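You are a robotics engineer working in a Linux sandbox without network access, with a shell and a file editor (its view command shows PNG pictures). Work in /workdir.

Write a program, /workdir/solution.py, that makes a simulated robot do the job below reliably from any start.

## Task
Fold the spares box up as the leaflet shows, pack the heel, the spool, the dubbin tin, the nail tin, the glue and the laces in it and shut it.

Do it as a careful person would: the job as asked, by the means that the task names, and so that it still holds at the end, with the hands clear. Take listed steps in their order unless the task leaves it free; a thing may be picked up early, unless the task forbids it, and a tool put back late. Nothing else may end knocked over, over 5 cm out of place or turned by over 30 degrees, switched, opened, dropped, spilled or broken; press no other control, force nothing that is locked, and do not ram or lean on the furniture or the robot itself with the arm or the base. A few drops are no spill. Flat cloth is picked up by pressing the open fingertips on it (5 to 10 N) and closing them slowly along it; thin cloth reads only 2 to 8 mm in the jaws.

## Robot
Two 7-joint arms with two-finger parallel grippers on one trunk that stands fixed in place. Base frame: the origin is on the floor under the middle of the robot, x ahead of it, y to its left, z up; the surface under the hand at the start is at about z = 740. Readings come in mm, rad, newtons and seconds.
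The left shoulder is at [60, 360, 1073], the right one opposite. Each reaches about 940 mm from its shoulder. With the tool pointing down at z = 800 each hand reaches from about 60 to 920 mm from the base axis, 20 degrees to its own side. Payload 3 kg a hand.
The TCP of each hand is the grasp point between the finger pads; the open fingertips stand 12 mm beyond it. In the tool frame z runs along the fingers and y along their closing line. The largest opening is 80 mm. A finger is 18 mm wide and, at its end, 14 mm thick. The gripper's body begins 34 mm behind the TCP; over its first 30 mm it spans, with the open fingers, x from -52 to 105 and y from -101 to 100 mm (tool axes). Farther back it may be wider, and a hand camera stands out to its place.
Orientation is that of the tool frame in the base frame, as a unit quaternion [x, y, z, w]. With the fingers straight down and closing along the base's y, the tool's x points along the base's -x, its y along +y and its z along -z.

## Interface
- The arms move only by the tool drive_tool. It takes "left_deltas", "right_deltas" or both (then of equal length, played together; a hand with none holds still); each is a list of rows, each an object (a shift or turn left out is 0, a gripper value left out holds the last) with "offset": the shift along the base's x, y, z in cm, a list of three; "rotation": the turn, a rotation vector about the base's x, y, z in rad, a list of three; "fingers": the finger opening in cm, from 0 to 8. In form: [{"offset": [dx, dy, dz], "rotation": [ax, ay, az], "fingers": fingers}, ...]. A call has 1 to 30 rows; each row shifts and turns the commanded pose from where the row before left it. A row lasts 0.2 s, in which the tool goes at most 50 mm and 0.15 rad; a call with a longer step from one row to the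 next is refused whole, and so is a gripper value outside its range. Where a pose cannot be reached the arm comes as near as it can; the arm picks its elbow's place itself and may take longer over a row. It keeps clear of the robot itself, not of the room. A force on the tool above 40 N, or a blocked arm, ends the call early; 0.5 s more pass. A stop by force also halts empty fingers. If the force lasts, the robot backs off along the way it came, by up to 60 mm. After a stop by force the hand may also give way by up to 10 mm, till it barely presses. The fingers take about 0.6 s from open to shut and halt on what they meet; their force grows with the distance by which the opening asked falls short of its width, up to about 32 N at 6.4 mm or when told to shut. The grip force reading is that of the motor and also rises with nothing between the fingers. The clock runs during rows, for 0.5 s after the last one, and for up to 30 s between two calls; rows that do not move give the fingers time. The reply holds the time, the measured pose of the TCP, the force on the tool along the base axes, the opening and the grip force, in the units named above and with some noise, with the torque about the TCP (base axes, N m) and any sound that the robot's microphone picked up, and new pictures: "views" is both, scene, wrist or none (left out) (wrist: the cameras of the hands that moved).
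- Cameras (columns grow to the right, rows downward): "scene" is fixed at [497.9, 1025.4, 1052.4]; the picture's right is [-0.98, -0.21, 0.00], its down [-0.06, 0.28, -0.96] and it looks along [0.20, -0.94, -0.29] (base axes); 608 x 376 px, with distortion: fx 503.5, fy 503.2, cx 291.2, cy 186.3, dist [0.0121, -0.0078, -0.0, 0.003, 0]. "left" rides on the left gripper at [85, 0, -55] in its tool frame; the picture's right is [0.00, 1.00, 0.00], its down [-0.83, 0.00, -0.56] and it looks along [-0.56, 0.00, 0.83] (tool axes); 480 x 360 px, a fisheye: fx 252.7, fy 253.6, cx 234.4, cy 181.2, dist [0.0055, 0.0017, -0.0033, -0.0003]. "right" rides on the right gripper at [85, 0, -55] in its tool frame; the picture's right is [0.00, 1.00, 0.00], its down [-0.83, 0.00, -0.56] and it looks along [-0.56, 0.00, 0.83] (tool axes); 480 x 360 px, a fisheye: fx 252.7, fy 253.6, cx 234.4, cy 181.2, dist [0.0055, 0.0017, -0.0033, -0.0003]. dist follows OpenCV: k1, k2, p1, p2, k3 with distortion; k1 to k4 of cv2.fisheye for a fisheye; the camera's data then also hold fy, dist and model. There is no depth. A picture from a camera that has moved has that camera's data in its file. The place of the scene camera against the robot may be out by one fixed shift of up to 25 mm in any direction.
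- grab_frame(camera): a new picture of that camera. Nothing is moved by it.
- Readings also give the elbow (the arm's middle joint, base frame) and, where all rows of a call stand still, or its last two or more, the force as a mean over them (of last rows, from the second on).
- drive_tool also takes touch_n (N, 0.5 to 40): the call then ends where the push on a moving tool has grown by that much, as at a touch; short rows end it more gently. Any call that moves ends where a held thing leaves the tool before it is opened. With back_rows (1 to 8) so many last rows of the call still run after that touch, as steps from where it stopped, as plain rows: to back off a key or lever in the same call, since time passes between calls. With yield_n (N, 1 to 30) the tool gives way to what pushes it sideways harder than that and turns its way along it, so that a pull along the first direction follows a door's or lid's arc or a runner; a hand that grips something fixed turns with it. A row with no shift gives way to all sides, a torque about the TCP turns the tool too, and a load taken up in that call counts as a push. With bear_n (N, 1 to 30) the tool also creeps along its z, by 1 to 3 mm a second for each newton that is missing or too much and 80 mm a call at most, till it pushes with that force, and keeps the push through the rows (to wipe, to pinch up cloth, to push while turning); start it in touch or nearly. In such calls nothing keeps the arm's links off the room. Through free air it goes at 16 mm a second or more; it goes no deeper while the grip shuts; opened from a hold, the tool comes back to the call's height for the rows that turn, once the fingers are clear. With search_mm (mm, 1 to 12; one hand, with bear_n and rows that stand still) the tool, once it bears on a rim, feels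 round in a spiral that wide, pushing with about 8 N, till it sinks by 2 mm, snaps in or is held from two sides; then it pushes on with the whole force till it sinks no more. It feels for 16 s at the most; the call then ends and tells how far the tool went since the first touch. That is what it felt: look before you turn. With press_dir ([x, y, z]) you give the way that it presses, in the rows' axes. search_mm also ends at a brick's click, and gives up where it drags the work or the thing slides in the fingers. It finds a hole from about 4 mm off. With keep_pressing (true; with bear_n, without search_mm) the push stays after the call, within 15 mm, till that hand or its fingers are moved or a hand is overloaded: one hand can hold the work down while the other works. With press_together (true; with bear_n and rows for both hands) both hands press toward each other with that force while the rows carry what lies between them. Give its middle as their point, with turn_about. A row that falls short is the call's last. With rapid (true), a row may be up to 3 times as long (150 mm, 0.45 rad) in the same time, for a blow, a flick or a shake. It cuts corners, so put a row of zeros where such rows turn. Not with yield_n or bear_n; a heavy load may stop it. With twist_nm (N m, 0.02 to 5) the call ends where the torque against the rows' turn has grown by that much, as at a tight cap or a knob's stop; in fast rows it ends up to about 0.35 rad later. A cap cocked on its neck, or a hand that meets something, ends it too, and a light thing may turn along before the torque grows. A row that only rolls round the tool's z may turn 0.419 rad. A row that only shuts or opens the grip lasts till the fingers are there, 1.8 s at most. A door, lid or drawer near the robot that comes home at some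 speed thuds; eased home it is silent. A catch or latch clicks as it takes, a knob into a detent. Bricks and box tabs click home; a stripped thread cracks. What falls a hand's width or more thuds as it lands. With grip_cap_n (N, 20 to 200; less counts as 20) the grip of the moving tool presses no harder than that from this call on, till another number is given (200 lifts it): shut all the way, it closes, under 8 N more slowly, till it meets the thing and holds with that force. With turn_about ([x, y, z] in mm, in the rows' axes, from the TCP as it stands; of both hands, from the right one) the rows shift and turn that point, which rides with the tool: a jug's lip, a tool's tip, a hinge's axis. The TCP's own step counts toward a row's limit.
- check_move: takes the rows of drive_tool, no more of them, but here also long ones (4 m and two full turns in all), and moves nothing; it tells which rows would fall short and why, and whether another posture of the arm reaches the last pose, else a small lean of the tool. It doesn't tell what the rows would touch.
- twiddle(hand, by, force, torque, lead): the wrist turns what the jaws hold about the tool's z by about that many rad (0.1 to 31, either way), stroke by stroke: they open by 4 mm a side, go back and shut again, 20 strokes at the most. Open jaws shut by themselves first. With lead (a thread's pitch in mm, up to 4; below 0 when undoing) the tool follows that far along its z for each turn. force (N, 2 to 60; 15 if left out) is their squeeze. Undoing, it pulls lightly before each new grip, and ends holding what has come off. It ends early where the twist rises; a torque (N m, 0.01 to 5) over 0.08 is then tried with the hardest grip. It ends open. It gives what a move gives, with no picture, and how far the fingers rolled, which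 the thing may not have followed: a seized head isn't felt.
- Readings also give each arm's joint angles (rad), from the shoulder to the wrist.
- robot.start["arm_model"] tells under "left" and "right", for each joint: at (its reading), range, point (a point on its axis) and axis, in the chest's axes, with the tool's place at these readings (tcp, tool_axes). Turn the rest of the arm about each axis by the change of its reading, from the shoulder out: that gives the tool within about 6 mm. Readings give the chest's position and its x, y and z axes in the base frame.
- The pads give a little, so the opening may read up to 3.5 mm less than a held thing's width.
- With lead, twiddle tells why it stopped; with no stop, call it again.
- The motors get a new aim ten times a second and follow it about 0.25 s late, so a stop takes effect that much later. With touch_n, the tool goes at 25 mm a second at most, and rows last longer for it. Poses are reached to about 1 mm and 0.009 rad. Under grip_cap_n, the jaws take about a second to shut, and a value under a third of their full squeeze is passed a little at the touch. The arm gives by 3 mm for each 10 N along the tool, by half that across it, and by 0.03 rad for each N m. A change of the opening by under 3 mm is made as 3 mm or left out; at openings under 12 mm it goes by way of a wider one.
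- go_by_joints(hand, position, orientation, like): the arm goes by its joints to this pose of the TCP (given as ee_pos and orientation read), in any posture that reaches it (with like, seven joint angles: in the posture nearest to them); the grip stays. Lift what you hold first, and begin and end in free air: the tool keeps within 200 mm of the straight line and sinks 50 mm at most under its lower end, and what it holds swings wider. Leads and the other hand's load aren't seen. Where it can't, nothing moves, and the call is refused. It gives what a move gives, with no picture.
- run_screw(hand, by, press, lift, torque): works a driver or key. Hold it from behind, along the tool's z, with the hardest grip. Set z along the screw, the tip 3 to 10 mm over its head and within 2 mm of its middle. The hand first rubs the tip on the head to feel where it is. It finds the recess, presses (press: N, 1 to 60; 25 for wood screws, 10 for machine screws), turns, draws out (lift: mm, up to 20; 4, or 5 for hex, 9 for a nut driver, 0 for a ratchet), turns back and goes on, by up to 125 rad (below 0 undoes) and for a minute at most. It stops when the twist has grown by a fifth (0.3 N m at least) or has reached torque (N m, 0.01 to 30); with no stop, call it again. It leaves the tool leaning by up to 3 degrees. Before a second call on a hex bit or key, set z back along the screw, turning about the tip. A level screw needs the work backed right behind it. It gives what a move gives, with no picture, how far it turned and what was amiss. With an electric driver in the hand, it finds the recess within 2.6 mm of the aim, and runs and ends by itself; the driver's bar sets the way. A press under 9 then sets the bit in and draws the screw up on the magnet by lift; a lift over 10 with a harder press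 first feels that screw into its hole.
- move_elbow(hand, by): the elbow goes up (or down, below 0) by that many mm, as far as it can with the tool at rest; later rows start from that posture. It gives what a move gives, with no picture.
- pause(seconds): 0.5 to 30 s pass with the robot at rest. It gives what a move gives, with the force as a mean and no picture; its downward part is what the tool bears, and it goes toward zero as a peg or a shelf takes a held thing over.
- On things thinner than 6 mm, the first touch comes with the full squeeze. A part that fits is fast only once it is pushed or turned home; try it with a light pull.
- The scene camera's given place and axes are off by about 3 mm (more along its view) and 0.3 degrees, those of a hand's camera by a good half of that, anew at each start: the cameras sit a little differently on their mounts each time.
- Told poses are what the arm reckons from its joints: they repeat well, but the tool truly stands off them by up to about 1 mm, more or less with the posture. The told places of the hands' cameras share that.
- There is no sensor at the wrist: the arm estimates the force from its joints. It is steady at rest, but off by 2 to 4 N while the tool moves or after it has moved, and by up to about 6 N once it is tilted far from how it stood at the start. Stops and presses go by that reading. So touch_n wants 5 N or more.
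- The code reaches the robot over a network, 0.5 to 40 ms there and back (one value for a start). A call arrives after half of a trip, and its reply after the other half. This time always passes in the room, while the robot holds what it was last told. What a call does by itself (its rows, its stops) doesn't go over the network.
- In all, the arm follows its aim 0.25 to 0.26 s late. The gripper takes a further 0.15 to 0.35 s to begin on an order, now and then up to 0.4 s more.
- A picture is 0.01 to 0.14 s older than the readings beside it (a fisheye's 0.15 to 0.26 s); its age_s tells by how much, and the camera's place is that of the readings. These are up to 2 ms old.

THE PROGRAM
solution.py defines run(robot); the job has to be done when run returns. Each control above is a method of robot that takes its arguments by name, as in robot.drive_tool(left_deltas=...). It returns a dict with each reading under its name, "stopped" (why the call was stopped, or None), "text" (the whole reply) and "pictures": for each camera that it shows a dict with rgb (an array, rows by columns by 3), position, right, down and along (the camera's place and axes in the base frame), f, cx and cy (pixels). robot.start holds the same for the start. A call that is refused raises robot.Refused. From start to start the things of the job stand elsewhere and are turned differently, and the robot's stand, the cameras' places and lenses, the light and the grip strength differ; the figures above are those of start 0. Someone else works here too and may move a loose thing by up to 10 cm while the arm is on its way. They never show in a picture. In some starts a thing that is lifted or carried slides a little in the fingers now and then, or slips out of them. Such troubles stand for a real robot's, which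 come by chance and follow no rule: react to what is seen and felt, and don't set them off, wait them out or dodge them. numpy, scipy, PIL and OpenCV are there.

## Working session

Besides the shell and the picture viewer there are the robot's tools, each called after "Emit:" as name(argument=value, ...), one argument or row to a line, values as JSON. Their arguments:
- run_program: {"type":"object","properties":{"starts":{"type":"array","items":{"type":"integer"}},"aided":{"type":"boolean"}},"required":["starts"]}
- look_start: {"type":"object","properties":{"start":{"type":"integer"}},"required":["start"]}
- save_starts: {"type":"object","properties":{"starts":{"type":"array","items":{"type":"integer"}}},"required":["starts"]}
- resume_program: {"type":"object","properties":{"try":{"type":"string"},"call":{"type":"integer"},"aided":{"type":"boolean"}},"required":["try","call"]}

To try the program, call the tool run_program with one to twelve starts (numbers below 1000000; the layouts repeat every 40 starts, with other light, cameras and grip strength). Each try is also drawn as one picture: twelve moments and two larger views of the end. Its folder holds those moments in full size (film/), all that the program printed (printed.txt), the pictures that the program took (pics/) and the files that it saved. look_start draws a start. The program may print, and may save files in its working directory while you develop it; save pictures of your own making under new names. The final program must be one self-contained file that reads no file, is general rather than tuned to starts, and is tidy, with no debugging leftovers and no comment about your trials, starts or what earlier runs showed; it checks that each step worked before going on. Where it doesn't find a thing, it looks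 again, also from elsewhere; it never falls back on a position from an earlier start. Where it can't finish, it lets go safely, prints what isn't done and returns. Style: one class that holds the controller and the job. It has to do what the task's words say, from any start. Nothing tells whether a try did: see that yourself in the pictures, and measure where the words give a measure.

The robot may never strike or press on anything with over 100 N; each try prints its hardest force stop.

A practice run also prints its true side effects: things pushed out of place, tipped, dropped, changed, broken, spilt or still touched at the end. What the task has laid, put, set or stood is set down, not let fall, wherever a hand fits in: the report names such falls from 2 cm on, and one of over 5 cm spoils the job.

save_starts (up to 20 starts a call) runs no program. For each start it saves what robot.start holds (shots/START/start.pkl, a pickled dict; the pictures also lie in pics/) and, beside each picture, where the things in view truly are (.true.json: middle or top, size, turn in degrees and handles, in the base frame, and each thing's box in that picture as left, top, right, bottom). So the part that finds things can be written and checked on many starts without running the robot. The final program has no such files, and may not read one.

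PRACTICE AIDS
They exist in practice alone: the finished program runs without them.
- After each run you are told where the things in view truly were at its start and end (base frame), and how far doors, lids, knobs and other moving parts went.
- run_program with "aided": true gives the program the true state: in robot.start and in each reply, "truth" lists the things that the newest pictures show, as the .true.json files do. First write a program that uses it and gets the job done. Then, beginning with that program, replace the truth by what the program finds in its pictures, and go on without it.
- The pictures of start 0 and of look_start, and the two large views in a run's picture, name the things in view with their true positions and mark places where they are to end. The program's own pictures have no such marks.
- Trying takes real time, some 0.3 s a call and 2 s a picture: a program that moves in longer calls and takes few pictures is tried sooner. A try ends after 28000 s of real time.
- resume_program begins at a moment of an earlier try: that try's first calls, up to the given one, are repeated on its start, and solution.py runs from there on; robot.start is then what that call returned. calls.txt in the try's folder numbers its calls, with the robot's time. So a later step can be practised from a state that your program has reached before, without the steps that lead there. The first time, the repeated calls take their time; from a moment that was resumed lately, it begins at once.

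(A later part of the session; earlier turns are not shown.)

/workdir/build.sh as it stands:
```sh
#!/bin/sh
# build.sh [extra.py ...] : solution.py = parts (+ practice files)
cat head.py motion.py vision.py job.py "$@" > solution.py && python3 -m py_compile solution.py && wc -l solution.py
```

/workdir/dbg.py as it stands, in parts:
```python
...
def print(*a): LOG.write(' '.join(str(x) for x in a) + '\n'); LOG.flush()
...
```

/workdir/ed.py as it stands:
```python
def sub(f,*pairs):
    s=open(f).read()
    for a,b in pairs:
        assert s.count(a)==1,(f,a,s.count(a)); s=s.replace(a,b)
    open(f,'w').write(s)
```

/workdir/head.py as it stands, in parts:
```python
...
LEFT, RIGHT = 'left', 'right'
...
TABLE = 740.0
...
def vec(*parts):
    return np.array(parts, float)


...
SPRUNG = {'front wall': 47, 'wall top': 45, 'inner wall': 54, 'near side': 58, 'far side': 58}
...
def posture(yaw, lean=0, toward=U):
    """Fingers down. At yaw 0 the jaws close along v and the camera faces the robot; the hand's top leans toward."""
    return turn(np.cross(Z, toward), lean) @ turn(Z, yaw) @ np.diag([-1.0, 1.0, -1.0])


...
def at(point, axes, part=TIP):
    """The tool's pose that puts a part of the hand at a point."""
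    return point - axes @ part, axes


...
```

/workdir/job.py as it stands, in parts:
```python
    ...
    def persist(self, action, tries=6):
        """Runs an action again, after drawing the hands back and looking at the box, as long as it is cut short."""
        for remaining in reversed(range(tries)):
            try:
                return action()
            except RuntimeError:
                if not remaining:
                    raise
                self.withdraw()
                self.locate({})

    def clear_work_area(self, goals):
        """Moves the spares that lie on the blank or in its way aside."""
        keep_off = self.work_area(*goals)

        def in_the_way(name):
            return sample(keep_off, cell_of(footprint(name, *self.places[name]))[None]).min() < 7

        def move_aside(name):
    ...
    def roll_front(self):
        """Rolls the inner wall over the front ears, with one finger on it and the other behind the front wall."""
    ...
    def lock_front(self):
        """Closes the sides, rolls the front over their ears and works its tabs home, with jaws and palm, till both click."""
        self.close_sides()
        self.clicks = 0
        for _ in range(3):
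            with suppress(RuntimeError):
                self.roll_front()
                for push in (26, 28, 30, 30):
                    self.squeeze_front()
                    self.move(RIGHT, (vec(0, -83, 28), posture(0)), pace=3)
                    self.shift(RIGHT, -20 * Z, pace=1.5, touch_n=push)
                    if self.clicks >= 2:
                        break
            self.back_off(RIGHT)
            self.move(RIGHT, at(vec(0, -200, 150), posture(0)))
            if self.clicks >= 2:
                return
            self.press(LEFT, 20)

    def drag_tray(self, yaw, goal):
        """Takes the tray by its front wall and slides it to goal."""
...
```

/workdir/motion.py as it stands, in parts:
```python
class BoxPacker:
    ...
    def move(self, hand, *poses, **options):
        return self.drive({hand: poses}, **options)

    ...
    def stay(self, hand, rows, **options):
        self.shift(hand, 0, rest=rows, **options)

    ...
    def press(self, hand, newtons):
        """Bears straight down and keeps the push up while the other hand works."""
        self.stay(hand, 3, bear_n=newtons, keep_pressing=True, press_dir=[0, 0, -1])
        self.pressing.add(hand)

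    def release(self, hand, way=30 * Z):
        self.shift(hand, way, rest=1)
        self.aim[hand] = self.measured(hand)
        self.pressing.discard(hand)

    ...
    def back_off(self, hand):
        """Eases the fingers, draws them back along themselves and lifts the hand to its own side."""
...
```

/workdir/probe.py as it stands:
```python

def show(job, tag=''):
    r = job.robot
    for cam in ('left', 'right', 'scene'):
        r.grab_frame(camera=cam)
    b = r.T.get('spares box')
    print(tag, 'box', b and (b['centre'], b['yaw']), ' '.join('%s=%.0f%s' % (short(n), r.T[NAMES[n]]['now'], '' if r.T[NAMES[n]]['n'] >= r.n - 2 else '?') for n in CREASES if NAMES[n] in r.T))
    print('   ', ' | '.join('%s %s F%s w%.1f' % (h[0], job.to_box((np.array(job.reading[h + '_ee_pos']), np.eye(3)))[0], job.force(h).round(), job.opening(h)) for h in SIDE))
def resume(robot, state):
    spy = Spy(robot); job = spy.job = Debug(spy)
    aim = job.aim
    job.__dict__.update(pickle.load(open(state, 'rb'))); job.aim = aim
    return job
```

Emit:
resume_program(
  try="087_start238",
  call=195,
  aided=true,
)

```text
start 238: the program ran to its end; ended at 434 s after 36 calls; force stops 0; side effects: none; picture: runs/090_start238/film.png
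truly, at the start (base frame, mm): spares box middle [507.0, 212.0, 741.0], turned 1.0 degrees; heel middle [467.0, -140.0, 748.0], turned -30.0 degrees; spares box inside top [507.0, 214.0, 743.0], turned 1.0 degrees; spool middle [611.0, -97.0, 751.0], turned -90.0 degrees; dubbin tin middle [479.0, -48.0, 748.0], turned 2.0 degrees; nail tin middle [785.0, -158.0, 748.0], turned -133.0 degrees; glue middle [400.0, -223.0, 749.0], turned 149.0 degrees; laces middle [494.0, -232.0, 749.0], turned 61.0 degrees; spares box front wall middle [509.0, 99.0, 741.0], turned to -0.0 degrees (shut 90.0, open 0.0); spares box back wall middle [505.0, 325.0, 741.0], turned to -0.0 degrees (shut 90.0, open 0.0); spares box right side middle [645.0, 214.0, 741.0], turned to 0.0 degrees (shut 90.0, open 0.0); spares box left side middle [369.0, 209.0, 741.0], turned to 0.0 degrees (shut 90.0, open 0.0); spares box wall top middle [510.0, 69.0, 741.0], turned to -0.0 degrees (shut 90.0, open 0.0); spares box inner wall middle [510.0, 39.0, 741.0], turned to -0.0 degrees (shut 90.0, open 0.0); spares box right front ear middle [647.0, 102.0, 741.0], turned to -0.0 degrees (shut 90.0, open 0.0); spares box right back ear middle [643.0, 327.0, 741.0], turned to 0.0 degrees (shut 90.0, open 0.0)
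truly, at the end (base frame, mm): spares box middle [472.0, 116.0, 741.0], turned -3.0 degrees; heel middle [585.0, -252.0, 748.0], turned -90.0 degrees; spares box inside top [472.0, 118.0, 743.0], turned -3.0 degrees; spool middle [652.0, -263.0, 751.0], turned -90.0 degrees; dubbin tin middle [378.0, -258.0, 748.0], turned -27.0 degrees; nail tin middle [785.0, -158.0, 748.0], turned -133.0 degrees; glue middle [400.0, -223.0, 749.0], turned 149.0 degrees; laces middle [494.0, -232.0, 749.0], turned 61.0 degrees; spares box back wall middle [478.0, 229.0, 742.0], turned to 0.1 degrees (shut 90.0, open 0.0); spares box left back ear middle [395.0, 200.0, 767.0], turned to 95.3 degrees (shut 90.0, open 0.0); spares box right back ear middle [558.0, 194.0, 767.0], turned to 93.1 degrees (shut 90.0, open 0.0); spares box left side middle [362.0, 121.0, 768.0], turned to 91.4 degrees (shut 90.0, open 0.0); spares box right side middle [583.0, 111.0, 768.0], turned to 91.3 degrees (shut 90.0, open 0.0); spares box lid middle [483.0, 337.0, 742.0], turned to -0.1 degrees (shut 90.0, open 0.0); spares box wall top middle [468.0, 32.0, 795.0], turned to 88.5 degrees (shut 90.0, open 0.0); spares box inner wall middle [469.0, 36.0, 769.0], turned to 90.8 degrees (shut 90.0, open 0.0)
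truly, parts that move: spares box front wall turns from 90 (shut) to 0 (open) degrees: -0 at the start, -0 to 90.5 on the way, 89.5 at the end; spares box back wall turns from 90 (shut) to 0 (open) degrees: -0 at the start, -0 to 0.2 on the way, 0.1 at the end; spares box right side turns from 90 (shut) to 0 (open) degrees: 0 at the start, 0 to 91.4 on the way, 91.3 at the end; spares box left side turns from 90 (shut) to 0 (open) degrees: 0 at the start, 0 to 92 on the way, 91.4 at the end; spares box wall top turns from 90 (shut) to 0 (open) degrees: -0 at the start, -0 to 98.5 on the way, 88.5 at the end; spares box inner wall turns from 90 (shut) to 0 (open) degrees: -0 at the start, -0 to 111.9 on the way, 90.8 at the end; spares box right front ear turns from 90 (shut) to 0 (open) degrees: -0 at the start, -0 to 90.1 on the way, 89.6 at the end; spares box right back ear turns from 90 (shut) to 0 (open) degrees: 0 at the start, 0 to 96 on the way, 93.1 at the end
```

```bash
cd /workdir; d=$(ls -d runs/*_start238 | tail -1); echo $d; cat $d/log.txt | cut -c1-200; cat $d/trace.txt | cut -c1-150
```

```text
runs/090_start238
time_s: 399.2
left_ee_pos: [473.9, 199.7, 757.2]
left_orientation: [0.722, 0.688, -0.052, 0.05]
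left_ft_force: [-2.2, 4.0, 19.1]
left_still pressing with: 20
left_wrist_torque: [-0.31, 0.11, 0.15]
left_width: 0.0
left_gripper_force: 32.7
left_joint angles: [0.145, 0.438, 0.223, 2.545, 0.34, 0.134, -
at resume box ([472.0, 118.0, 741.0], -2.0) FW=88 WT=97 IW=49 BW=0 NS=92 NFE=90 NBE=100 FS=91 FFE=90 FBE=96
    l [-1.  84.7 17.2] F[-2.  4. 19.] w0.0 | r [  0.4 -74.2  46.4] F[0. 3. 1.] w25.6
  heard click, click squeeze_front
after squeeze_front clicks 2 box ([472.0, 116.0, 741.0], -3.0) FW=90 WT=80 IW=99 BW=0 L=-0 NW=0 NS=91 NFE=90 NBE=99 FS=91 FFE=90? FBE=95
    l [-0.6 83.7 16.9] F[-1.  0. 20.] w0.0 | r [  1.  -84.9  36.5] F[-0. -1. -1.] w22.1
after back_off clicks 2 box ([472.0, 116.0, 741.0], -3.0) FW=90 WT=88 IW=91 BW=0 L=-0 NW=0? NS=92 NFE=90 NBE=99 FS=91 FFE=90? FBE=94
    l [-0.6 84.  16.9] F[-1.  1. 19.] w0.0 | r [   0.2 -126.5  148.9] F[-1.  1. -1.] w32.0
locked box ([472.0, 116.0, 741.0], -3.0) FW=90? WT=88 IW=91 BW=0 L=-0 NW=0? NS=92 NFE=90? NBE=99 FS=91 FFE=90? FBE=94
    l [-0.6 84.1 16.8] F[-1.  2. 19.] w0.0 | r [  -0.4 -201.1  161.3] F[2. 0. 1.] w32.0
released box ([472.0, 116.0, 741.0], -3.0) FW=90? WT=88 IW=91 BW=0 L=-0 NW=0? NS=91 NFE=90? NBE=95 FS=91 FFE=90? FBE=93
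    l [-2.3 84.4 38.3] F[-1.  0. -0.] w0.0 | r [  -0.3 -201.2  161.4] F[ 2. -0. -0.] w32.0
4 401 squeeze_front:1186 r [  0.8 -74.7  41.7] F[2. 2. 4.] w25.4  
5 402 squeeze_front:1186 r [  1.  -75.1  38.5] F[4. 3. 5.] w23.0  
6 404 squeeze_front:1186 r [  0.9 -75.6  37.4] F[1. 6. 6.] w20.3  
7 405 squeeze_front:1186 r [  0.8 -77.2  37.6] F[-1.  7.  4.] w18.5  
8 407 squeeze_front:1186 r [  0.4 -79.6  38.1] F[-2.  8.  7.] w15.7  
9 408 squeeze_front:1187 r [  0.5 -79.7  38.1] F[-2.  8.  7.] w15.7  
10 410 squeeze_front:1191 r [  0.6 -81.5  38.3] F[-2.  4.  8.] w12.8  
11 412 squeeze_front:1191 r [  1.1 -80.9  38.4] F[-5. -6. 14.] w9.7  
12 414 squeeze_front:1191 r [  1.1 -81.2  38.2] F[-2.  6. 10.] w8.8  
13 416 squeeze_front:1191 r [  0.7 -82.5  37.9] F[-2. 10.  7.] w10.3  
14 419 squeeze_front:1191 r [  0.8 -82.   36.7] F[-2. -1. 10.] w9.7  click, click
15 420 squeeze_front:1191 r [  0.9 -82.4  36.5] F[-1.  3.  8.] w9.2  
16 422 squeeze_front:1194 r [  0.9 -82.4  36.6] F[ 1.  2. -1.] w9.2 stopped in row 7 (right hand): the force on the tool changed 
17 424 squeeze_front:1195 r [  1.  -84.9  36.5] F[-0. -1. -1.] w22.1  
21 425 lock_front:1206 r [  0.1 -85.3  27.3] F[-1. -1. -1.] w22.1  
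22 428 lock_front:1207 r [  0.7 -84.8  22.2] F[-1. -2.  3.] w22.1 stopped in row 14 (right hand): the force on the tool change 
23 430 back_off:490 r [  0.4 -85.3  22.3] F[ 0. -1.  3.] w32.0  
24 431 back_off:491 r [ -0.1 -86.2  81.2] F[ 1. -3. -0.] w32.0  
25 432 back_off:493 r [   0.2 -126.5  148.9] F[-1.  1. -1.] w32.0  
29 433 lock_front:1211 r [  -0.4 -201.1  161.3] F[2. 0. 1.] w32.0  
33 434 run:1494 l [-2.3 84.4 38.3] F[-1.  0. -0.] w0.0  
```

```bash
cd /workdir && cat > x4.py <<'E'
def run(robot):
    job = resume(robot, '/workdir/runs/087_start238/state_p218.pkl')
    print(robot.start['stopped'], '| heard', robot.start.get('heard'), [k for k in robot.start['text'].split('\n') if 'pressing' in k or 'stop' in k])
    show(job, 'at resume')
E
./build.sh dbg.py probe.py x4.py
```

```text
1480 solution.py
```

Emit:
resume_program(
  try="087_start238",
  call=205,
  aided=true,
)

```text
start 238: the program ran to its end; ended at 415 s after 3 calls; force stops 1, the hardest at 40 N; side effects: spares box front is still touched; spares box inner is still touched; spares box right back ear is still touched; spares box left back ear is still touched; picture: runs/091_start238/film.png
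truly, at the start (base frame, mm): spares box middle [507.0, 212.0, 741.0], turned 1.0 degrees; heel middle [467.0, -140.0, 748.0], turned -30.0 degrees; spares box inside top [507.0, 214.0, 743.0], turned 1.0 degrees; spool middle [611.0, -97.0, 751.0], turned -90.0 degrees; dubbin tin middle [479.0, -48.0, 748.0], turned 2.0 degrees; nail tin middle [785.0, -158.0, 748.0], turned -133.0 degrees; glue middle [400.0, -223.0, 749.0], turned 149.0 degrees; laces middle [494.0, -232.0, 749.0], turned 61.0 degrees; spares box front wall middle [509.0, 99.0, 741.0], turned to -0.0 degrees (shut 90.0, open 0.0); spares box back wall middle [505.0, 325.0, 741.0], turned to -0.0 degrees (shut 90.0, open 0.0); spares box right side middle [645.0, 214.0, 741.0], turned to 0.0 degrees (shut 90.0, open 0.0); spares box left side middle [369.0, 209.0, 741.0], turned to 0.0 degrees (shut 90.0, open 0.0); spares box wall top middle [510.0, 69.0, 741.0], turned to -0.0 degrees (shut 90.0, open 0.0); spares box inner wall middle [510.0, 39.0, 741.0], turned to -0.0 degrees (shut 90.0, open 0.0); spares box right front ear middle [647.0, 102.0, 741.0], turned to -0.0 degrees (shut 90.0, open 0.0); spares box right back ear middle [643.0, 327.0, 741.0], turned to 0.0 degrees (shut 90.0, open 0.0)
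truly, at the end (base frame, mm): spares box middle [472.0, 99.0, 770.0], turned -3.0 degrees; heel middle [585.0, -252.0, 748.0], turned -90.0 degrees; spares box inside top [472.0, 101.0, 770.0], turned -3.0 degrees; spool middle [652.0, -263.0, 751.0], turned -90.0 degrees; nail tin middle [785.0, -158.0, 748.0], turned -133.0 degrees; glue middle [400.0, -223.0, 749.0], turned 149.0 degrees; laces middle [494.0, -232.0, 749.0], turned 61.0 degrees; spares box wall top middle [469.0, 35.0, 848.0], turned to 70.7 degrees (shut 90.0, open 0.0); spares box front wall middle [469.0, 24.0, 822.0], turned to 88.2 degrees (shut 90.0, open 0.0); spares box inner wall middle [469.0, 41.0, 822.0], turned to 86.8 degrees (shut 90.0, open 0.0); spares box back wall middle [477.0, 207.0, 742.0], turned to 17.0 degrees (shut 90.0, open 0.0); spares box left back ear middle [393.0, 189.0, 770.0], turned to 91.8 degrees (shut 90.0, open 0.0); spares box left front ear middle [386.0, 32.0, 821.0], turned to 89.5 degrees (shut 90.0, open 0.0); spares box right back ear middle [559.0, 184.0, 769.0], turned to 86.2 degrees (shut 90.0, open 0.0); spares box lid middle [482.0, 315.0, 741.0], turned to 1.2 degrees (shut 90.0, open 0.0); spares box left side middle [360.0, 112.0, 795.0], turned to 88.5 degrees (shut 90.0, open 0.0)
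truly, parts that move: spares box front wall turns from 90 (shut) to 0 (open) degrees: -0 at the start, -0 to 90.1 on the way, 88.2 at the end; spares box back wall turns from 90 (shut) to 0 (open) degrees: -0 at the start, -0 to 17 on the way, 17 at the end; spares box right side turns from 90 (shut) to 0 (open) degrees: 0 at the start, 0 to 91.3 on the way, 91.3 at the end; spares box left side turns from 90 (shut) to 0 (open) degrees: 0 at the start, 0 to 91.5 on the way, 88.5 at the end; spares box wall top turns from 90 (shut) to 0 (open) degrees: -0 at the start, -0 to 97.8 on the way, 70.7 at the end; spares box inner wall turns from 90 (shut) to 0 (open) degrees: -0 at the start, -0 to 112.4 on the way, 86.8 at the end; spares box right front ear turns from 90 (shut) to 0 (open) degrees: -0 at the start, -0 to -0 on the way, -0 at the end; spares box right back ear turns from 90 (shut) to 0 (open) degrees: 0 at the start, 0 to 95.9 on the way, 86.2 at the end
```

Emit:
resume_program(
  try="087_start238",
  call=207,
  aided=true,
)

```text
start 238: the program ran to its end; ended at 417 s after 3 calls; force stops 0; side effects: none; picture: runs/092_start238/film.png
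truly, at the start (base frame, mm): spares box middle [507.0, 212.0, 741.0], turned 1.0 degrees; heel middle [467.0, -140.0, 748.0], turned -30.0 degrees; spares box inside top [507.0, 214.0, 743.0], turned 1.0 degrees; spool middle [611.0, -97.0, 751.0], turned -90.0 degrees; dubbin tin middle [479.0, -48.0, 748.0], turned 2.0 degrees; nail tin middle [785.0, -158.0, 748.0], turned -133.0 degrees; glue middle [400.0, -223.0, 749.0], turned 149.0 degrees; laces middle [494.0, -232.0, 749.0], turned 61.0 degrees; spares box front wall middle [509.0, 99.0, 741.0], turned to -0.0 degrees (shut 90.0, open 0.0); spares box back wall middle [505.0, 325.0, 741.0], turned to -0.0 degrees (shut 90.0, open 0.0); spares box right side middle [645.0, 214.0, 741.0], turned to 0.0 degrees (shut 90.0, open 0.0); spares box left side middle [369.0, 209.0, 741.0], turned to 0.0 degrees (shut 90.0, open 0.0); spares box wall top middle [510.0, 69.0, 741.0], turned to -0.0 degrees (shut 90.0, open 0.0); spares box inner wall middle [510.0, 39.0, 741.0], turned to -0.0 degrees (shut 90.0, open 0.0); spares box right front ear middle [647.0, 102.0, 741.0], turned to -0.0 degrees (shut 90.0, open 0.0); spares box right back ear middle [643.0, 327.0, 741.0], turned to 0.0 degrees (shut 90.0, open 0.0)
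truly, at the end (base frame, mm): spares box middle [471.0, 88.0, 741.0], turned -3.0 degrees; heel middle [585.0, -252.0, 748.0], turned -90.0 degrees; spares box inside top [471.0, 90.0, 743.0], turned -3.0 degrees; spool middle [652.0, -263.0, 751.0], turned -90.0 degrees; dubbin tin middle [378.0, -258.0, 748.0], turned -27.0 degrees; nail tin middle [785.0, -158.0, 748.0], turned -133.0 degrees; glue middle [400.0, -223.0, 749.0], turned 149.0 degrees; laces middle [494.0, -232.0, 749.0], turned 61.0 degrees; spares box back wall middle [476.0, 201.0, 742.0], turned to 0.8 degrees (shut 90.0, open 0.0); spares box right back ear middle [567.0, 174.0, 775.0], turned to 76.0 degrees (shut 90.0, open 0.0); spares box left back ear middle [374.0, 181.0, 779.0], turned to 79.5 degrees (shut 90.0, open 0.0); spares box lid middle [481.0, 309.0, 742.0], turned to -0.6 degrees (shut 90.0, open 0.0); spares box inner wall middle [466.0, -10.0, 802.0], turned to 52.4 degrees (shut 90.0, open 0.0); spares box wall top middle [465.0, -33.0, 785.0], turned to 47.3 degrees (shut 90.0, open 0.0); spares box front wall middle [466.0, -16.0, 762.0], turned to 49.2 degrees (shut 90.0, open 0.0); spares box right side middle [590.0, 82.0, 767.0], turned to 72.8 degrees (shut 90.0, open 0.0)
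truly, parts that move: spares box front wall turns from 90 (shut) to 0 (open) degrees: -0 at the start, -0 to 88.2 on the way, 49.2 at the end; spares box back wall turns from 90 (shut) to 0 (open) degrees: -0 at the start, -0 to 17 on the way, 0.8 at the end; spares box right side turns from 90 (shut) to 0 (open) degrees: 0 at the start, 0 to 88.3 on the way, 72.8 at the end; spares box left side turns from 90 (shut) to 0 (open) degrees: 0 at the start, 0 to 88.5 on the way, 58.5 at the end; spares box wall top turns from 90 (shut) to 0 (open) degrees: -0 at the start, -0 to 70.7 on the way, 47.3 at the end; spares box inner wall turns from 90 (shut) to 0 (open) degrees: -0 at the start, -0 to 86.9 on the way, 52.4 at the end; spares box right front ear turns from 90 (shut) to 0 (open) degrees: -0 at the start, -0 to -0 on the way, -0 at the end; spares box right back ear turns from 90 (shut) to 0 (open) degrees: 0 at the start, 0 to 86.2 on the way, 76 at the end
```

```bash
cd /workdir; for d in $(ls -d runs/*_start238 | tail -2); do echo $d; cat $d/log.txt | cut -c1-330; done
```

```text
runs/091_start238
None | heard None ['stops so far: 1, the hardest at 40 N']
at resume box ([472.0, 99.0, 770.0], -3.0) FW=88 WT=71 IW=87 BW=17 L=1 NS=88 NFE=90 NBE=92 FBE=86
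    l [-0.1 84.3 18. ] F[-0.  3.  4.] w0.0 | r [  0.7 -82.4  96.3] F[-1. -1. -2.] w19.1
runs/092_start238
None | heard None ['stops so far: 1, the hardest at 40 N']
at resume box ([471.0, 88.0, 741.0], -3.0) FW=49 WT=47 IW=52 BW=1 L=-1 NW=0 NS=58 NBE=80 FS=74 FBE=76
    l [-0.1 84.  18.1] F[-2.  2.  2.] w0.0 | r [  -0.3 -200.   162.1] F[-1.  0. -1.] w18.4
```

Emit:
resume_program(
  try="087_start238",
  call=203,
  aided=true,
)

```text
start 238: the program ran to its end; ended at 412 s after 3 calls; force stops 1, the hardest at 40 N; side effects: spares box front is still touched; spares box inner is still touched; spares box right back ear is still touched; spares box left back ear is still touched; picture: runs/093_start238/film.png
truly, at the start (base frame, mm): spares box middle [507.0, 212.0, 741.0], turned 1.0 degrees; heel middle [467.0, -140.0, 748.0], turned -30.0 degrees; spares box inside top [507.0, 214.0, 743.0], turned 1.0 degrees; spool middle [611.0, -97.0, 751.0], turned -90.0 degrees; dubbin tin middle [479.0, -48.0, 748.0], turned 2.0 degrees; nail tin middle [785.0, -158.0, 748.0], turned -133.0 degrees; glue middle [400.0, -223.0, 749.0], turned 149.0 degrees; laces middle [494.0, -232.0, 749.0], turned 61.0 degrees; spares box front wall middle [509.0, 99.0, 741.0], turned to -0.0 degrees (shut 90.0, open 0.0); spares box back wall middle [505.0, 325.0, 741.0], turned to -0.0 degrees (shut 90.0, open 0.0); spares box right side middle [645.0, 214.0, 741.0], turned to 0.0 degrees (shut 90.0, open 0.0); spares box left side middle [369.0, 209.0, 741.0], turned to 0.0 degrees (shut 90.0, open 0.0); spares box wall top middle [510.0, 69.0, 741.0], turned to -0.0 degrees (shut 90.0, open 0.0); spares box inner wall middle [510.0, 39.0,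 741.0], turned to -0.0 degrees (shut 90.0, open 0.0); spares box right front ear middle [647.0, 102.0, 741.0], turned to -0.0 degrees (shut 90.0, open 0.0); spares box right back ear middle [643.0, 327.0, 741.0], turned to 0.0 degrees (shut 90.0, open 0.0)
truly, at the end (base frame, mm): spares box middle [473.0, 116.0, 741.0], turned -3.0 degrees; heel middle [585.0, -252.0, 748.0], turned -90.0 degrees; spares box inside top [473.0, 117.0, 743.0], turned -3.0 degrees; spool middle [652.0, -263.0, 751.0], turned -90.0 degrees; nail tin middle [785.0, -158.0, 748.0], turned -133.0 degrees; laces middle [494.0, -232.0, 749.0], turned 61.0 degrees; spares box inner wall middle [469.0, 36.0, 771.0], turned to 112.5 degrees (shut 90.0, open 0.0); spares box front wall middle [469.0, 29.0, 768.0], turned to 90.1 degrees (shut 90.0, open 0.0); spares box wall top middle [469.0, 33.0, 796.0], turned to 67.5 degrees (shut 90.0, open 0.0); spares box back wall middle [478.0, 229.0, 742.0], turned to 0.0 degrees (shut 90.0, open 0.0); spares box left back ear middle [394.0, 199.0, 769.0], turned to 98.1 degrees (shut 90.0, open 0.0); spares box right front ear middle [550.0, 29.0, 767.0], turned to 89.7 degrees (shut 90.0, open 0.0); spares box left front ear middle [386.0, 36.0, 769.0], turned to 89.7 degrees (shut 90.0, open 0.0); spares box right back ear middle [558.0, 193.0, 767.0], turned to 93.3 degrees (shut 90.0, open 0.0); spares box left side middle [361.0, 121.0, 768.0], turned to 88.9 degrees (shut 90.0, open 0.0); spares box lid middle [483.0, 337.0, 742.0], turned to -0.0 degrees (shut 90.0, open 0.0)
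truly, parts that move: spares box front wall turns from 90 (shut) to 0 (open) degrees: -0 at the start, -0 to 90.1 on the way, 90.1 at the end; spares box back wall turns from 90 (shut) to 0 (open) degrees: -0 at the start, -0 to 0.2 on the way, 0 at the end; spares box right side turns from 90 (shut) to 0 (open) degrees: 0 at the start, 0 to 91.3 on the way, 91.3 at the end; spares box left side turns from 90 (shut) to 0 (open) degrees: 0 at the start, 0 to 91.5 on the way, 88.9 at the end; spares box wall top turns from 90 (shut) to 0 (open) degrees: -0 at the start, -0 to 97.8 on the way, 67.5 at the end; spares box inner wall turns from 90 (shut) to 0 (open) degrees: -0 at the start, -0 to 112.5 on the way, 112.5 at the end; spares box right front ear turns from 90 (shut) to 0 (open) degrees: -0 at the start, -0 to 89.7 on the way, 89.7 at the end; spares box right back ear turns from 90 (shut) to 0 (open) degrees: 0 at the start, 0 to 95.9 on the way, 93.3 at the end
```

```bash
cd /workdir; for d in $(ls -d runs/*_start238 | tail -1); do echo $d; cat $d/log.txt | cut -c1-330; done; grep -h "squeeze_front" runs/08[23]_*/trace.txt runs/07*/trace.txt runs/068*/trace.txt 2>/dev/null | python3 -c "
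import sys,re
import numpy as np
F=[]
for l in sys.stdin:
    m=re.search(r'F\[([^\]]*)\]',l)
    if m: F.append(np.linalg.norm([float(x) for x in m.group(1).split()]))
print(len(F),np.percentile(F,[50,90,99,100]))"; grep -h "STOP" runs/0[678]*/log.txt | grep -v "held thing" | awk '{print $4,$8,$9,$10,$11,$12,$13,$14}' | sort | uniq -c | sort -rn | head -20
```

```text
runs/093_start238
stopped in row 7 (right hand): the force on the tool passed its limit at 40 N (the readings are from after the stop); the commanded pose is now the measured one | heard None ['stops so far: 1, the hardest at 40 N', 'stopped in row 7 (right hand): the force on the tool passed its limit at 40 N (the readings are from after the sto
at resume box ([473.0, 116.0, 741.0], -3.0) FW=90 WT=68 IW=112 BW=0 L=-0 NS=89 NFE=90 NBE=98 FFE=90 FBE=93
    l [-1.1 83.7 17.8] F[0. 2. 3.] w0.0 | r [  1.2 -82.4  36.9] F[-2. -2. -1.] w8.8
683 [ 9.43398113 13.33415819 19.5001352  27.36786437]
      3 pack 10 (right hand): the force on the
      2 squeeze_front 3 (right hand): the force on the
      2 roll_front 3 (right hand): the force on the
      2 pack 23 (right hand): the force on the
      2 lower_lid 16 (left hand): the force on the
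      1 withdraw 11 (left hand): the force on the
      1 withdraw 1 (left hand): the arm was blocked
      1 squeeze_front 7 (right hand): the force on the
      1 squeeze_front 2 (right hand): the force on the
      1 squeeze_front 14 (right hand): the force on the
      1 set_down 2 (right hand): the force on the
      1 roll_front 7 (right hand): the force on the
      1 roll_front 5 (right hand): the force on the
      1 roll_front 12 (right hand): the force on the
      1 raise_side 9 (left hand): the force on the
      1 raise_front 28 (right hand): the force on the
      1 peel_ears 27 (left hand): the force on the
      1 pack 21 (right hand): the force on the
      1 pack 15 (right hand): the force on the
      1 hold_down 4 (left hand): the force on the
```

```bash
cd /workdir && for r in 087_start239 084_start222 087_start240; do echo $r; awk '{d=$2-p; p=$2; if ($4=="grab_frame") printf "[%s] ",$1; else if ($1>120 && $1<270) printf "%s%.1f ",($4=="go_by_joints"?"J":""),d}' runs/$r/calls.txt | cut -c1-1100; echo; done; grep "raise_front\|pinch\|let_go\|hold_down" runs/083_start210/trace.txt | awk '$1>100 && $1<260' | tail -22 | cut -c1-120
```

```text
087_start239
[2] [3] [5] [6] [8] [19] [21] [32] [34] [45] [47] [58] [60] [61] [74] [75] [88] [89] [104] [105] 3.3 [122] [123] 2.6 1.5 1.3 2.3 3.7 6.5 1.5 1.0 3.5 3.7 6.2 1.5 1.0 2.9 1.0 3.3 [140] [141] 2.6 1.7 1.3 4.4 5.4 1.9 1.4 6.0 1.5 3.8 1.0 3.3 [154] [155] 2.5 1.7 1.3 4.4 5.3 2.0 1.3 5.9 1.5 3.3 0.9 3.3 J1.7 [169] [170] 3.6 1.7 2.3 2.9 6.1 1.3 1.4 3.3 1.7 1.0 3.8 1.5 1.0 1.7 1.7 1.0 1.8 1.7 1.1 6.5 [191] [192] 3.7 1.7 2.3 2.9 6.1 1.4 1.3 3.3 1.7 0.9 3.7 1.5 1.3 1.9 6.5 0.7 1.9 0.9 0.9 6.6 0.9 J1.5 [215] [216] 2.5 1.9 2.3 2.4 2.7 1.3 1.1 1.7 2.5 6.5 1.4 3.1 1.3 1.1 1.7 1.6 1.6 1.5 1.5 2.7 1.8 1.9 2.7 1.7 1.9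 2.7 1.7 1.9 2.8 1.7 1.9 1.5 1.9 3.3 5.0 1.1 1.1 1.1 1.7 1.3 1.5 2.7 1.7 1.9 2.7 1.7 2.2 1.7 0.9 3.6 1.9 1.5 0.9 [273] [274] [290] [291] [304] [305] [320] [321] [334] [335] [347] [348] [350] [361] [372] [374] [385] [387] [398] [400] [411] [413] [424] [426] [437] [439] [440] [463] [464] 

084_start222
[2] [3] [6] [7] [9] [20] [23] [34] [36] [37] [50] [51] [65] [66] [79] [80] [98] [99] [117] [118] 1.4 4.4 5.3 2.0 1.3 5.9 1.5 3.8 0.9 3.3 J1.9 [132] [133] 2.4 1.4 1.3 4.4 5.4 1.9 1.4 5.9 1.7 3.3 0.9 3.4 J2.5 [147] [148] 3.5 1.8 2.9 6.1 1.3 1.4 3.4 1.7 1.1 3.7 1.5 0.9 2.0 1.7 0.9 1.7 1.5 1.2 6.5 J1.6 J1.8 [170] [171] 3.6 1.8 2.3 2.9 6.1 1.3 1.4 3.3 1.7 0.9 3.8 1.4 1.3 1.9 6.9 0.7 1.9 0.9 0.9 6.6 0.9 J1.7 [194] [195] 2.4 2.3 2.3 2.3 2.7 1.4 1.1 1.7 2.6 6.6 1.8 3.1 1.8 1.1 1.2 1.1 1.1 1.3 1.6 2.7 1.7 1.9 2.7 1.8 1.9 2.7 1.7 1.9 2.8 1.7 1.9 2.0 1.7 3.3 1.8 1.5 0.9 0.9 0.9 4.8 J1.8 [237] [238] 3.8 1.7 3.9 2.9 2.4 1.3 2.9 6.5 3.9 3.8 1.5 1.7 0.9 4.6 J1.8 J1.9 [255] [256] 4.7 1.2 5.7 2.1 1.3 2.8 6.3 1.5 0.9 0.9 1.0 4.3 [269] [270] [290] [291] [304] [305] [316] [317] [319] [330] [332] [343] [345] [356] [359] [370] [372] [383] [385] [396] [398] [399] [423] [424] 

087_start240
[2] [3] [5] [6] [8] [19] [21] [32] [34] [45] [47] [58] [60] [61] [73] [74] [86] [87] [101] [102] [115] [116] 3.7 2.6 1.5 1.1 3.5 3.7 3.2 1.6 1.1 2.9 0.9 3.4 [133] [134] 2.6 1.7 1.3 2.3 3.8 6.1 1.6 0.9 3.3 3.8 6.1 1.6 0.9 2.9 1.0 3.3 J1.8 J1.6 [153] [154] 2.8 1.6 1.4 4.4 5.4 1.9 1.5 6.0 1.5 3.7 1.0 3.3 J1.9 [168] [169] 2.6 1.6 1.3 4.5 5.4 1.9 2.1 6.0 1.5 4.1 1.0 3.3 J1.6 J1.9 [184] [185] 3.6 1.7 2.4 2.9 6.1 1.4 1.3 3.4 1.7 1.0 3.7 1.5 1.3 2.0 6.5 0.7 2.0 0.9 1.0 6.5 1.0 [207] [208] 2.7 2.0 2.3 2.4 2.7 1.4 1.1 1.9 2.6 6.5 1.8 3.2 0.9 1.8 1.5 1.7 1.7 1.1 1.2 1.1 1.5 2.8 1.7 2.0 2.7 1.8 2.1 1.7 1.2 3.4 1.7 1.7 0.9 1.0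 0.9 4.8 [245] [246] 4.0 1.7 4.7 2.9 2.4 1.3 3.0 6.5 4.0 3.7 1.5 1.8 1.7 4.5 [261] [262] 4.9 1.3 5.7 2.1 1.4 2.7 6.4 [275] [276] [291] [292] [305] [306] [318] [319] [321] [328] [329] [331] [333] [344] [355] [357] [368] [370] [381] [383] [394] [396] [407] [409] [420] [422] [423] [446] [447] 

171 322 hold_down:997 l [28.3 38.4 16.9] F[-1. -3. 18.] w0.0  
184 355 pinch:458 l [104.3  81.2  51.3] F[ 2. -0.  1.] w34.0  
185 357 pinch:459 l [104.4  81.3  51.3] F[-0. -1.  1.] w2.8  
186 360 raise_front:1116 l [ 70.3  78.4 133.7] F[-0.  0. -1.] w2.8  
187 366 raise_front:1117 r [   0.  -222.3   36.3] F[ 1. -3.  0.] w0.0  
188 367 raise_front:1118 r [   0.2 -222.3   22.4] F[ 1. -2.  3.] w0.0  
189 369 raise_front:1119 r [   0.9 -196.2   22.5] F[-0. -3.  2.] w0.0  
190 372 raise_front:1120 l [102.   82.1  59.8] F[ 0. -1.  1.] w2.8  
191 374 let_go:465 l [102.1  82.1  59.6] F[ 0. -1.  0.] w33.8  
192 375 let_go:467 l [102.2  81.7 144.1] F[ 0. -1.  0.] w33.8  
193 378 hold_down:995 l [24.8 39.  23.7] F[ 0. -2.  1.] w0.0  
194 380 hold_down:996 l [25.4 39.5 19.1] F[-1. -0.  4.] w0.0 stopped in row 5 (left hand): the force on the tool changed
195 381 hold_down:997 l [25.4 39.3 16.7] F[-6.  1. 18.] w0.0  
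196 383 raise_front:1123 r [   1.5 -184.2   43.2] F[-0. -7.  2.] w0.0  
197 390 raise_front:1124 r [  0.4 -90.2  85.3] F[ 0. -4. -1.] w0.0  
198 390 raise_front:1124 r [  0.4 -90.2  85.3] F[ 1. -4. -1.] w0.0  
199 392 raise_front:1126 r [   0.3 -164.3   94.7] F[ 0. -2.  1.] w0.0  
200 394 raise_front:1127 r [   0.7 -195.   154.1] F[ 1. -0.  0.] w0.0  
247 489 pinch:458 r [  0.1 -83.8  39.9] F[-2. -1.  0.] w34.0  
248 491 pinch:459 r [ -0.2 -83.8  39.6] F[-2. -0.  0.] w9.4  
258 521 let_go:465 r [ -0.4 -83.5  39.9] F[-1.  1. -2.] w34.3  
259 522 let_go:467 r [ -0.5 -83.5 124.5] F[ 1.  1. -1.] w34.3  
```

```bash
cd /workdir && python - <<'E'
from ed import sub
sub('job.py',('''            with suppress(RuntimeError):
                self.roll_front()
                for push''','''            try:
                self.roll_front()
                for push'''),
('''                        break
            self.back_off(RIGHT)
            self.move(RIGHT, at(vec(0, -200, 150), posture(0)))
            if self.clicks >= 2:
                return
            self.press(LEFT, 20)
''','''                        break
            except RuntimeError:
                # An overload of either hand ends the left one's push.
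                self.press(LEFT, 20)
            if self.clicks < 2:
                # A loose inner wall would spring against narrow jaws and be lifted with them.
                self.stay(RIGHT, 4, jaws=46)
            self.back_off(RIGHT)
            self.move(RIGHT, at(vec(0, -200, 150), posture(0)))
            if self.clicks >= 2:
                return
            self.press(LEFT, 20)
'''))
E
cat > x4.py <<'E'
def run(robot):
    job = resume(robot, '/workdir/runs/087_start238/state_p218.pkl')
    job.pressing.add(LEFT); job.shape.update(SPRUNG)
    show(job, 'at resume')
    for name in ('roll_front', 'squeeze_front', 'back_off'):
        def wrap(f=getattr(job, name), name=name):
            def g(*a):
                if name == 'roll_front' and not hasattr(job, 'once'):
                    job.once = 1; raise RuntimeError('injected')
                if name == 'back_off': show(job, 'before back_off')
                try: f(*a)
                finally: show(job, 'after ' + name + ' clicks %d' % job.clicks)
            return g
        setattr(job, name, wrap())
    job.close_sides = lambda: None
    try:
        job.lock_front(); show(job, 'locked')
        job.release(LEFT); show(job, 'released')
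    except Exception as e: print(traceback.format_exc())
E
./build.sh dbg.py probe.py x4.py
```

```text
1501 solution.py
```

Emit:
resume_program(
  try="087_start238",
  call=203,
  aided=true,
)

```text
start 238: the program ran to its end; ended at 464 s after 57 calls; force stops 1, the hardest at 40 N; side effects: none; picture: runs/094_start238/film.png
truly, at the start (base frame, mm): spares box middle [507.0, 212.0, 741.0], turned 1.0 degrees; heel middle [467.0, -140.0, 748.0], turned -30.0 degrees; spares box inside top [507.0, 214.0, 743.0], turned 1.0 degrees; spool middle [611.0, -97.0, 751.0], turned -90.0 degrees; dubbin tin middle [479.0, -48.0, 748.0], turned 2.0 degrees; nail tin middle [785.0, -158.0, 748.0], turned -133.0 degrees; glue middle [400.0, -223.0, 749.0], turned 149.0 degrees; laces middle [494.0, -232.0, 749.0], turned 61.0 degrees; spares box front wall middle [509.0, 99.0, 741.0], turned to -0.0 degrees (shut 90.0, open 0.0); spares box back wall middle [505.0, 325.0, 741.0], turned to -0.0 degrees (shut 90.0, open 0.0); spares box right side middle [645.0, 214.0, 741.0], turned to 0.0 degrees (shut 90.0, open 0.0); spares box left side middle [369.0, 209.0, 741.0], turned to 0.0 degrees (shut 90.0, open 0.0); spares box wall top middle [510.0, 69.0, 741.0], turned to -0.0 degrees (shut 90.0, open 0.0); spares box inner wall middle [510.0, 39.0, 741.0], turned to -0.0 degrees (shut 90.0, open 0.0); spares box right front ear middle [647.0, 102.0, 741.0], turned to -0.0 degrees (shut 90.0, open 0.0); spares box right back ear middle [643.0, 327.0, 741.0], turned to 0.0 degrees (shut 90.0, open 0.0)
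truly, at the end (base frame, mm): spares box middle [473.0, 115.0, 741.0], turned -3.0 degrees; heel middle [585.0, -252.0, 748.0], turned -90.0 degrees; spares box inside top [473.0, 117.0, 743.0], turned -3.0 degrees; spool middle [652.0, -263.0, 751.0], turned -90.0 degrees; dubbin tin middle [378.0, -258.0, 748.0], turned -27.0 degrees; nail tin middle [785.0, -158.0, 748.0], turned -133.0 degrees; glue middle [400.0, -223.0, 749.0], turned 149.0 degrees; laces middle [494.0, -232.0, 749.0], turned 61.0 degrees; spares box back wall middle [479.0, 228.0, 742.0], turned to 0.1 degrees (shut 90.0, open 0.0); spares box left back ear middle [395.0, 199.0, 768.0], turned to 95.2 degrees (shut 90.0, open 0.0); spares box right back ear middle [560.0, 193.0, 768.0], turned to 93.1 degrees (shut 90.0, open 0.0); spares box left side middle [362.0, 120.0, 768.0], turned to 90.7 degrees (shut 90.0, open 0.0); spares box lid middle [484.0, 336.0, 742.0], turned to -0.1 degrees (shut 90.0, open 0.0); spares box right side middle [585.0, 110.0, 768.0], turned to 89.2 degrees (shut 90.0, open 0.0); spares box wall top middle [469.0, 32.0, 795.0], turned to 89.0 degrees (shut 90.0, open 0.0); spares box inner wall middle [469.0, 35.0, 769.0], turned to 90.3 degrees (shut 90.0, open 0.0)
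truly, parts that move: spares box front wall turns from 90 (shut) to 0 (open) degrees: -0 at the start, -0 to 90.5 on the way, 89.5 at the end; spares box back wall turns from 90 (shut) to 0 (open) degrees: -0 at the start, -0 to 1 on the way, 0.1 at the end; spares box right side turns from 90 (shut) to 0 (open) degrees: 0 at the start, 0 to 91.1 on the way, 89.2 at the end; spares box left side turns from 90 (shut) to 0 (open) degrees: 0 at the start, 0 to 91 on the way, 90.7 at the end; spares box wall top turns from 90 (shut) to 0 (open) degrees: -0 at the start, -0 to 89 on the way, 89 at the end; spares box inner wall turns from 90 (shut) to 0 (open) degrees: -0 at the start, -0 to 112.5 on the way, 90.3 at the end; spares box right front ear turns from 90 (shut) to 0 (open) degrees: -0 at the start, -0 to 90 on the way, 89.6 at the end; spares box right back ear turns from 90 (shut) to 0 (open) degrees: 0 at the start, 0 to 94.9 on the way, 93.1 at the end
```

```bash
cd /workdir; d=$(ls -d runs/*_start238 | tail -1); echo $d; cat $d/log.txt | cut -c1-170; cat $d/trace.txt | cut -c1-110
```

```text
runs/094_start238
at resume box ([473.0, 116.0, 741.0], -3.0) FW=90 WT=68 IW=112 BW=0 L=-0 NS=89 NFE=90 NBE=98 FS=91? FFE=90 FBE=93
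    l [-1.1 83.7 17.8] F[0. 2. 3.] w0.0 | r [  1.2 -82.4  36.9] F[-2. -2. -1.] w8.8
before back_off box ([473.0, 116.0, 741.0], -3.0) FW=87 WT=68 IW=81 BW=0 L=-0 NS=90 NFE=90 NBE=98 FS=91? FFE=89 FBE=93
    l [ 0.6 83.7 17.3] F[-3.  2. 20.] w0.0 | r [  0.9 -82.   37.5] F[ 0. -0. -0.] w46.1
after back_off clicks 0 box ([473.0, 116.0, 741.0], -3.0) FW=52 WT=56 IW=62 BW=0 L=-0 NS=90 NFE=88 NBE=98 FS=90 FFE=89? FBE=94
    l [ 0.7 83.7 17.3] F[-2.  4. 19.] w0.0 | r [   0.7 -122.6  149.9] F[ 1.  1. -1.] w56.0
  STOP call 19 roll_front stopped in row 12 (right hand): the held thing left the tool; the commanded pose is now the measured one
after roll_front clicks 0 box ([473.0, 116.0, 741.0], -3.0) FW=90 WT=71 IW=79 BW=0 L=-0? NS=91 NFE=90 NBE=99 FS=90 FFE=90 FBE=94
    l [ 1.4 83.9 17.5] F[-1.  3. 21.] w0.0 | r [  1.  -73.   40.9] F[ 2. -2.  1.] w27.0
  STOP call 24 squeeze_front stopped in row 3 (right hand): the held thing left the tool; the commanded pose is now the measured one
  heard click, click squeeze_front
after squeeze_front clicks 2 box ([473.0, 115.0, 741.0], -3.0) FW=90 WT=79 IW=100 BW=0 L=-0 NS=91 NFE=90 NBE=99 FS=90? FFE=90 FBE=94
    l [ 1.  82.7 17.2] F[-0. -0. 20.] w0.0 | r [  0.  -84.2  34. ] F[-1. -2.  1.] w22.1
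before back_off box ([473.0, 115.0, 741.0], -3.0) FW=90 WT=89 IW=90 BW=0 L=-0 NS=91 NFE=90 NBE=99 FS=90? FFE=90 FBE=94
    l [ 1.  82.8 17.2] F[ 0. -0. 20.] w0.0 | r [  0.3 -82.9  21.9] F[-3. -1.  2.] w22.1
after back_off clicks 2 box ([473.0, 115.0, 741.0], -3.0) FW=90 WT=89 IW=90 BW=0 L=-0 NS=91 NFE=90 NBE=99 FS=90 FFE=90? FBE=94
    l [ 1.1 83.  17.2] F[-2.  2. 22.] w0.0 | r [   0.  -124.4  149.6] F[-0. -1. -0.] w32.2
locked box ([473.0, 115.0, 741.0], -3.0) FW=90? WT=89 IW=90 BW=0 L=-0 NS=91 NFE=90? NBE=99 FS=90 FFE=90? FBE=94
    l [ 1.1 83.1 17.2] F[-2.  0. 20.] w0.0 | r [  -0.8 -201.1  161.8] F[ 1. -1. -1.] w32.2
released box ([473.0, 115.0, 741.0], -3.0) FW=90? WT=89 IW=90 BW=0 L=-0 NS=91 NFE=90? NBE=95 FS=89 FFE=90? FBE=93
    l [-0.2 84.2 39.8] F[-1.  1. -1.] w0.0 | r [   0.2 -201.1  161.7] F[ 2. -2. -1.] w32.2
4 413 lock_front:1212 l [ 0.3 83.8 17.3] F[-4.  3. 20.] w0.0  
5 415 lock_front:1215 r [  0.9 -82.   37.5] F[ 0. -0. -0.] w46.1  
9 417 back_off:490 r [  0.7 -82.   36.5] F[-1. -0. -1.] w56.0  
10 418 back_off:491 r [  0.2 -82.9  96.3] F[-0. -1. -1.] w56.0  
11 419 back_off:493 r [   0.7 -122.6  149.9] F[ 1.  1. -1.] w56.0  
15 421 lock_front:1217 r [   0.5 -199.1  161.4] F[-1. -1.  0.] w56.0  
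16 422 lock_front:1220 l [ 0.9 83.8 17.5] F[-3.  1. 23.] w0.0  
17 425 roll_front:1172 r [   0.5 -165.5   65.2] F[ 1.  1. -2.] w56.0  
18 430 roll_front:1173 r [  0.7 -64.6  56. ] F[-0. -3. -0.] w53.5  
19 433 roll_front:1177 r [  1.1 -73.3  40.9] F[-1. -1. -0.] w26.8 stopped in row 12 (right hand): the held thi
20 434 roll_front:1177 r [  1.  -73.   40.9] F[ 2. -2.  1.] w27.0  
24 436 squeeze_front:1186 r [  0.6 -74.5  38.1] F[ 1. -1. -0.] w24.5 stopped in row 3 (right hand): the held t
25 437 squeeze_front:1186 r [  0.3 -74.7  35.7] F[ 1. -3.  3.] w24.5  
26 438 squeeze_front:1186 r [  0.4 -77.3  34. ] F[-1. -2.  2.] w20.9  
27 440 squeeze_front:1186 r [  0.2 -78.5  34.2] F[-0. -1. -0.] w18.2  
28 441 squeeze_front:1186 r [  0.2 -80.6  34.2] F[-1. -2. -2.] w15.8  
29 442 squeeze_front:1186 r [ -0.  -81.1  34.3] F[ 1.  4. -1.] w13.3  
30 444 squeeze_front:1187 r [ -0.3 -81.9  34.8] F[-0.  2. -0.] w10.3  
31 446 squeeze_front:1191 r [ -0.4 -83.1  34.8] F[1. 6. 0.] w10.4  
32 448 squeeze_front:1191 r [ -0.1 -82.4  35.7] F[-4. -1.  2.] w9.7  click, click
33 450 squeeze_front:1191 r [  0.1 -83.2  33.7] F[-0.  4.  0.] w9.2  
34 452 squeeze_front:1194 r [  0.1 -83.2  33.7] F[ 0. -1. -0.] w9.2 stopped in row 7 (right hand): the force o
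35 454 squeeze_front:1195 r [  0.  -84.2  34. ] F[-1. -2.  1.] w22.1  
39 455 lock_front:1206 r [ -0.2 -84.3  28.4] F[-1. -2.  0.] w22.1  
40 458 lock_front:1207 r [  0.3 -82.9  21.9] F[-3. -1.  2.] w22.1 stopped in row 14 (right hand): the force on
44 460 back_off:490 r [  0.3 -84.   22. ] F[-3.  0.  3.] w32.2  
45 461 back_off:491 r [ -0.6 -84.9  80.9] F[-1. -0. -2.] w32.2  
46 462 back_off:493 r [   0.  -124.4  149.6] F[-0. -1. -0.] w32.2  
50 463 lock_front:1217 r [  -0.8 -201.1  161.8] F[ 1. -1. -1.] w32.2  
54 464 run:1500 l [-0.2 84.2 39.8] F[-1.  1. -1.] w0.0  
```

```bash
cd /workdir && cat > x4.py <<'E'
def run(robot):
    job = resume(robot, '/workdir/runs/087_start238/state_p218.pkl')
    job.origin, job.axes = TABLE * Z, np.eye(3)
    print(robot.start['stopped'])
    show(job, 'at resume')
    try: job.press(LEFT, 18)
    except Exception as e: print(repr(e))
    show(job, 'pressed')
E
./build.sh dbg.py probe.py x4.py
```

```text
1490 solution.py
```

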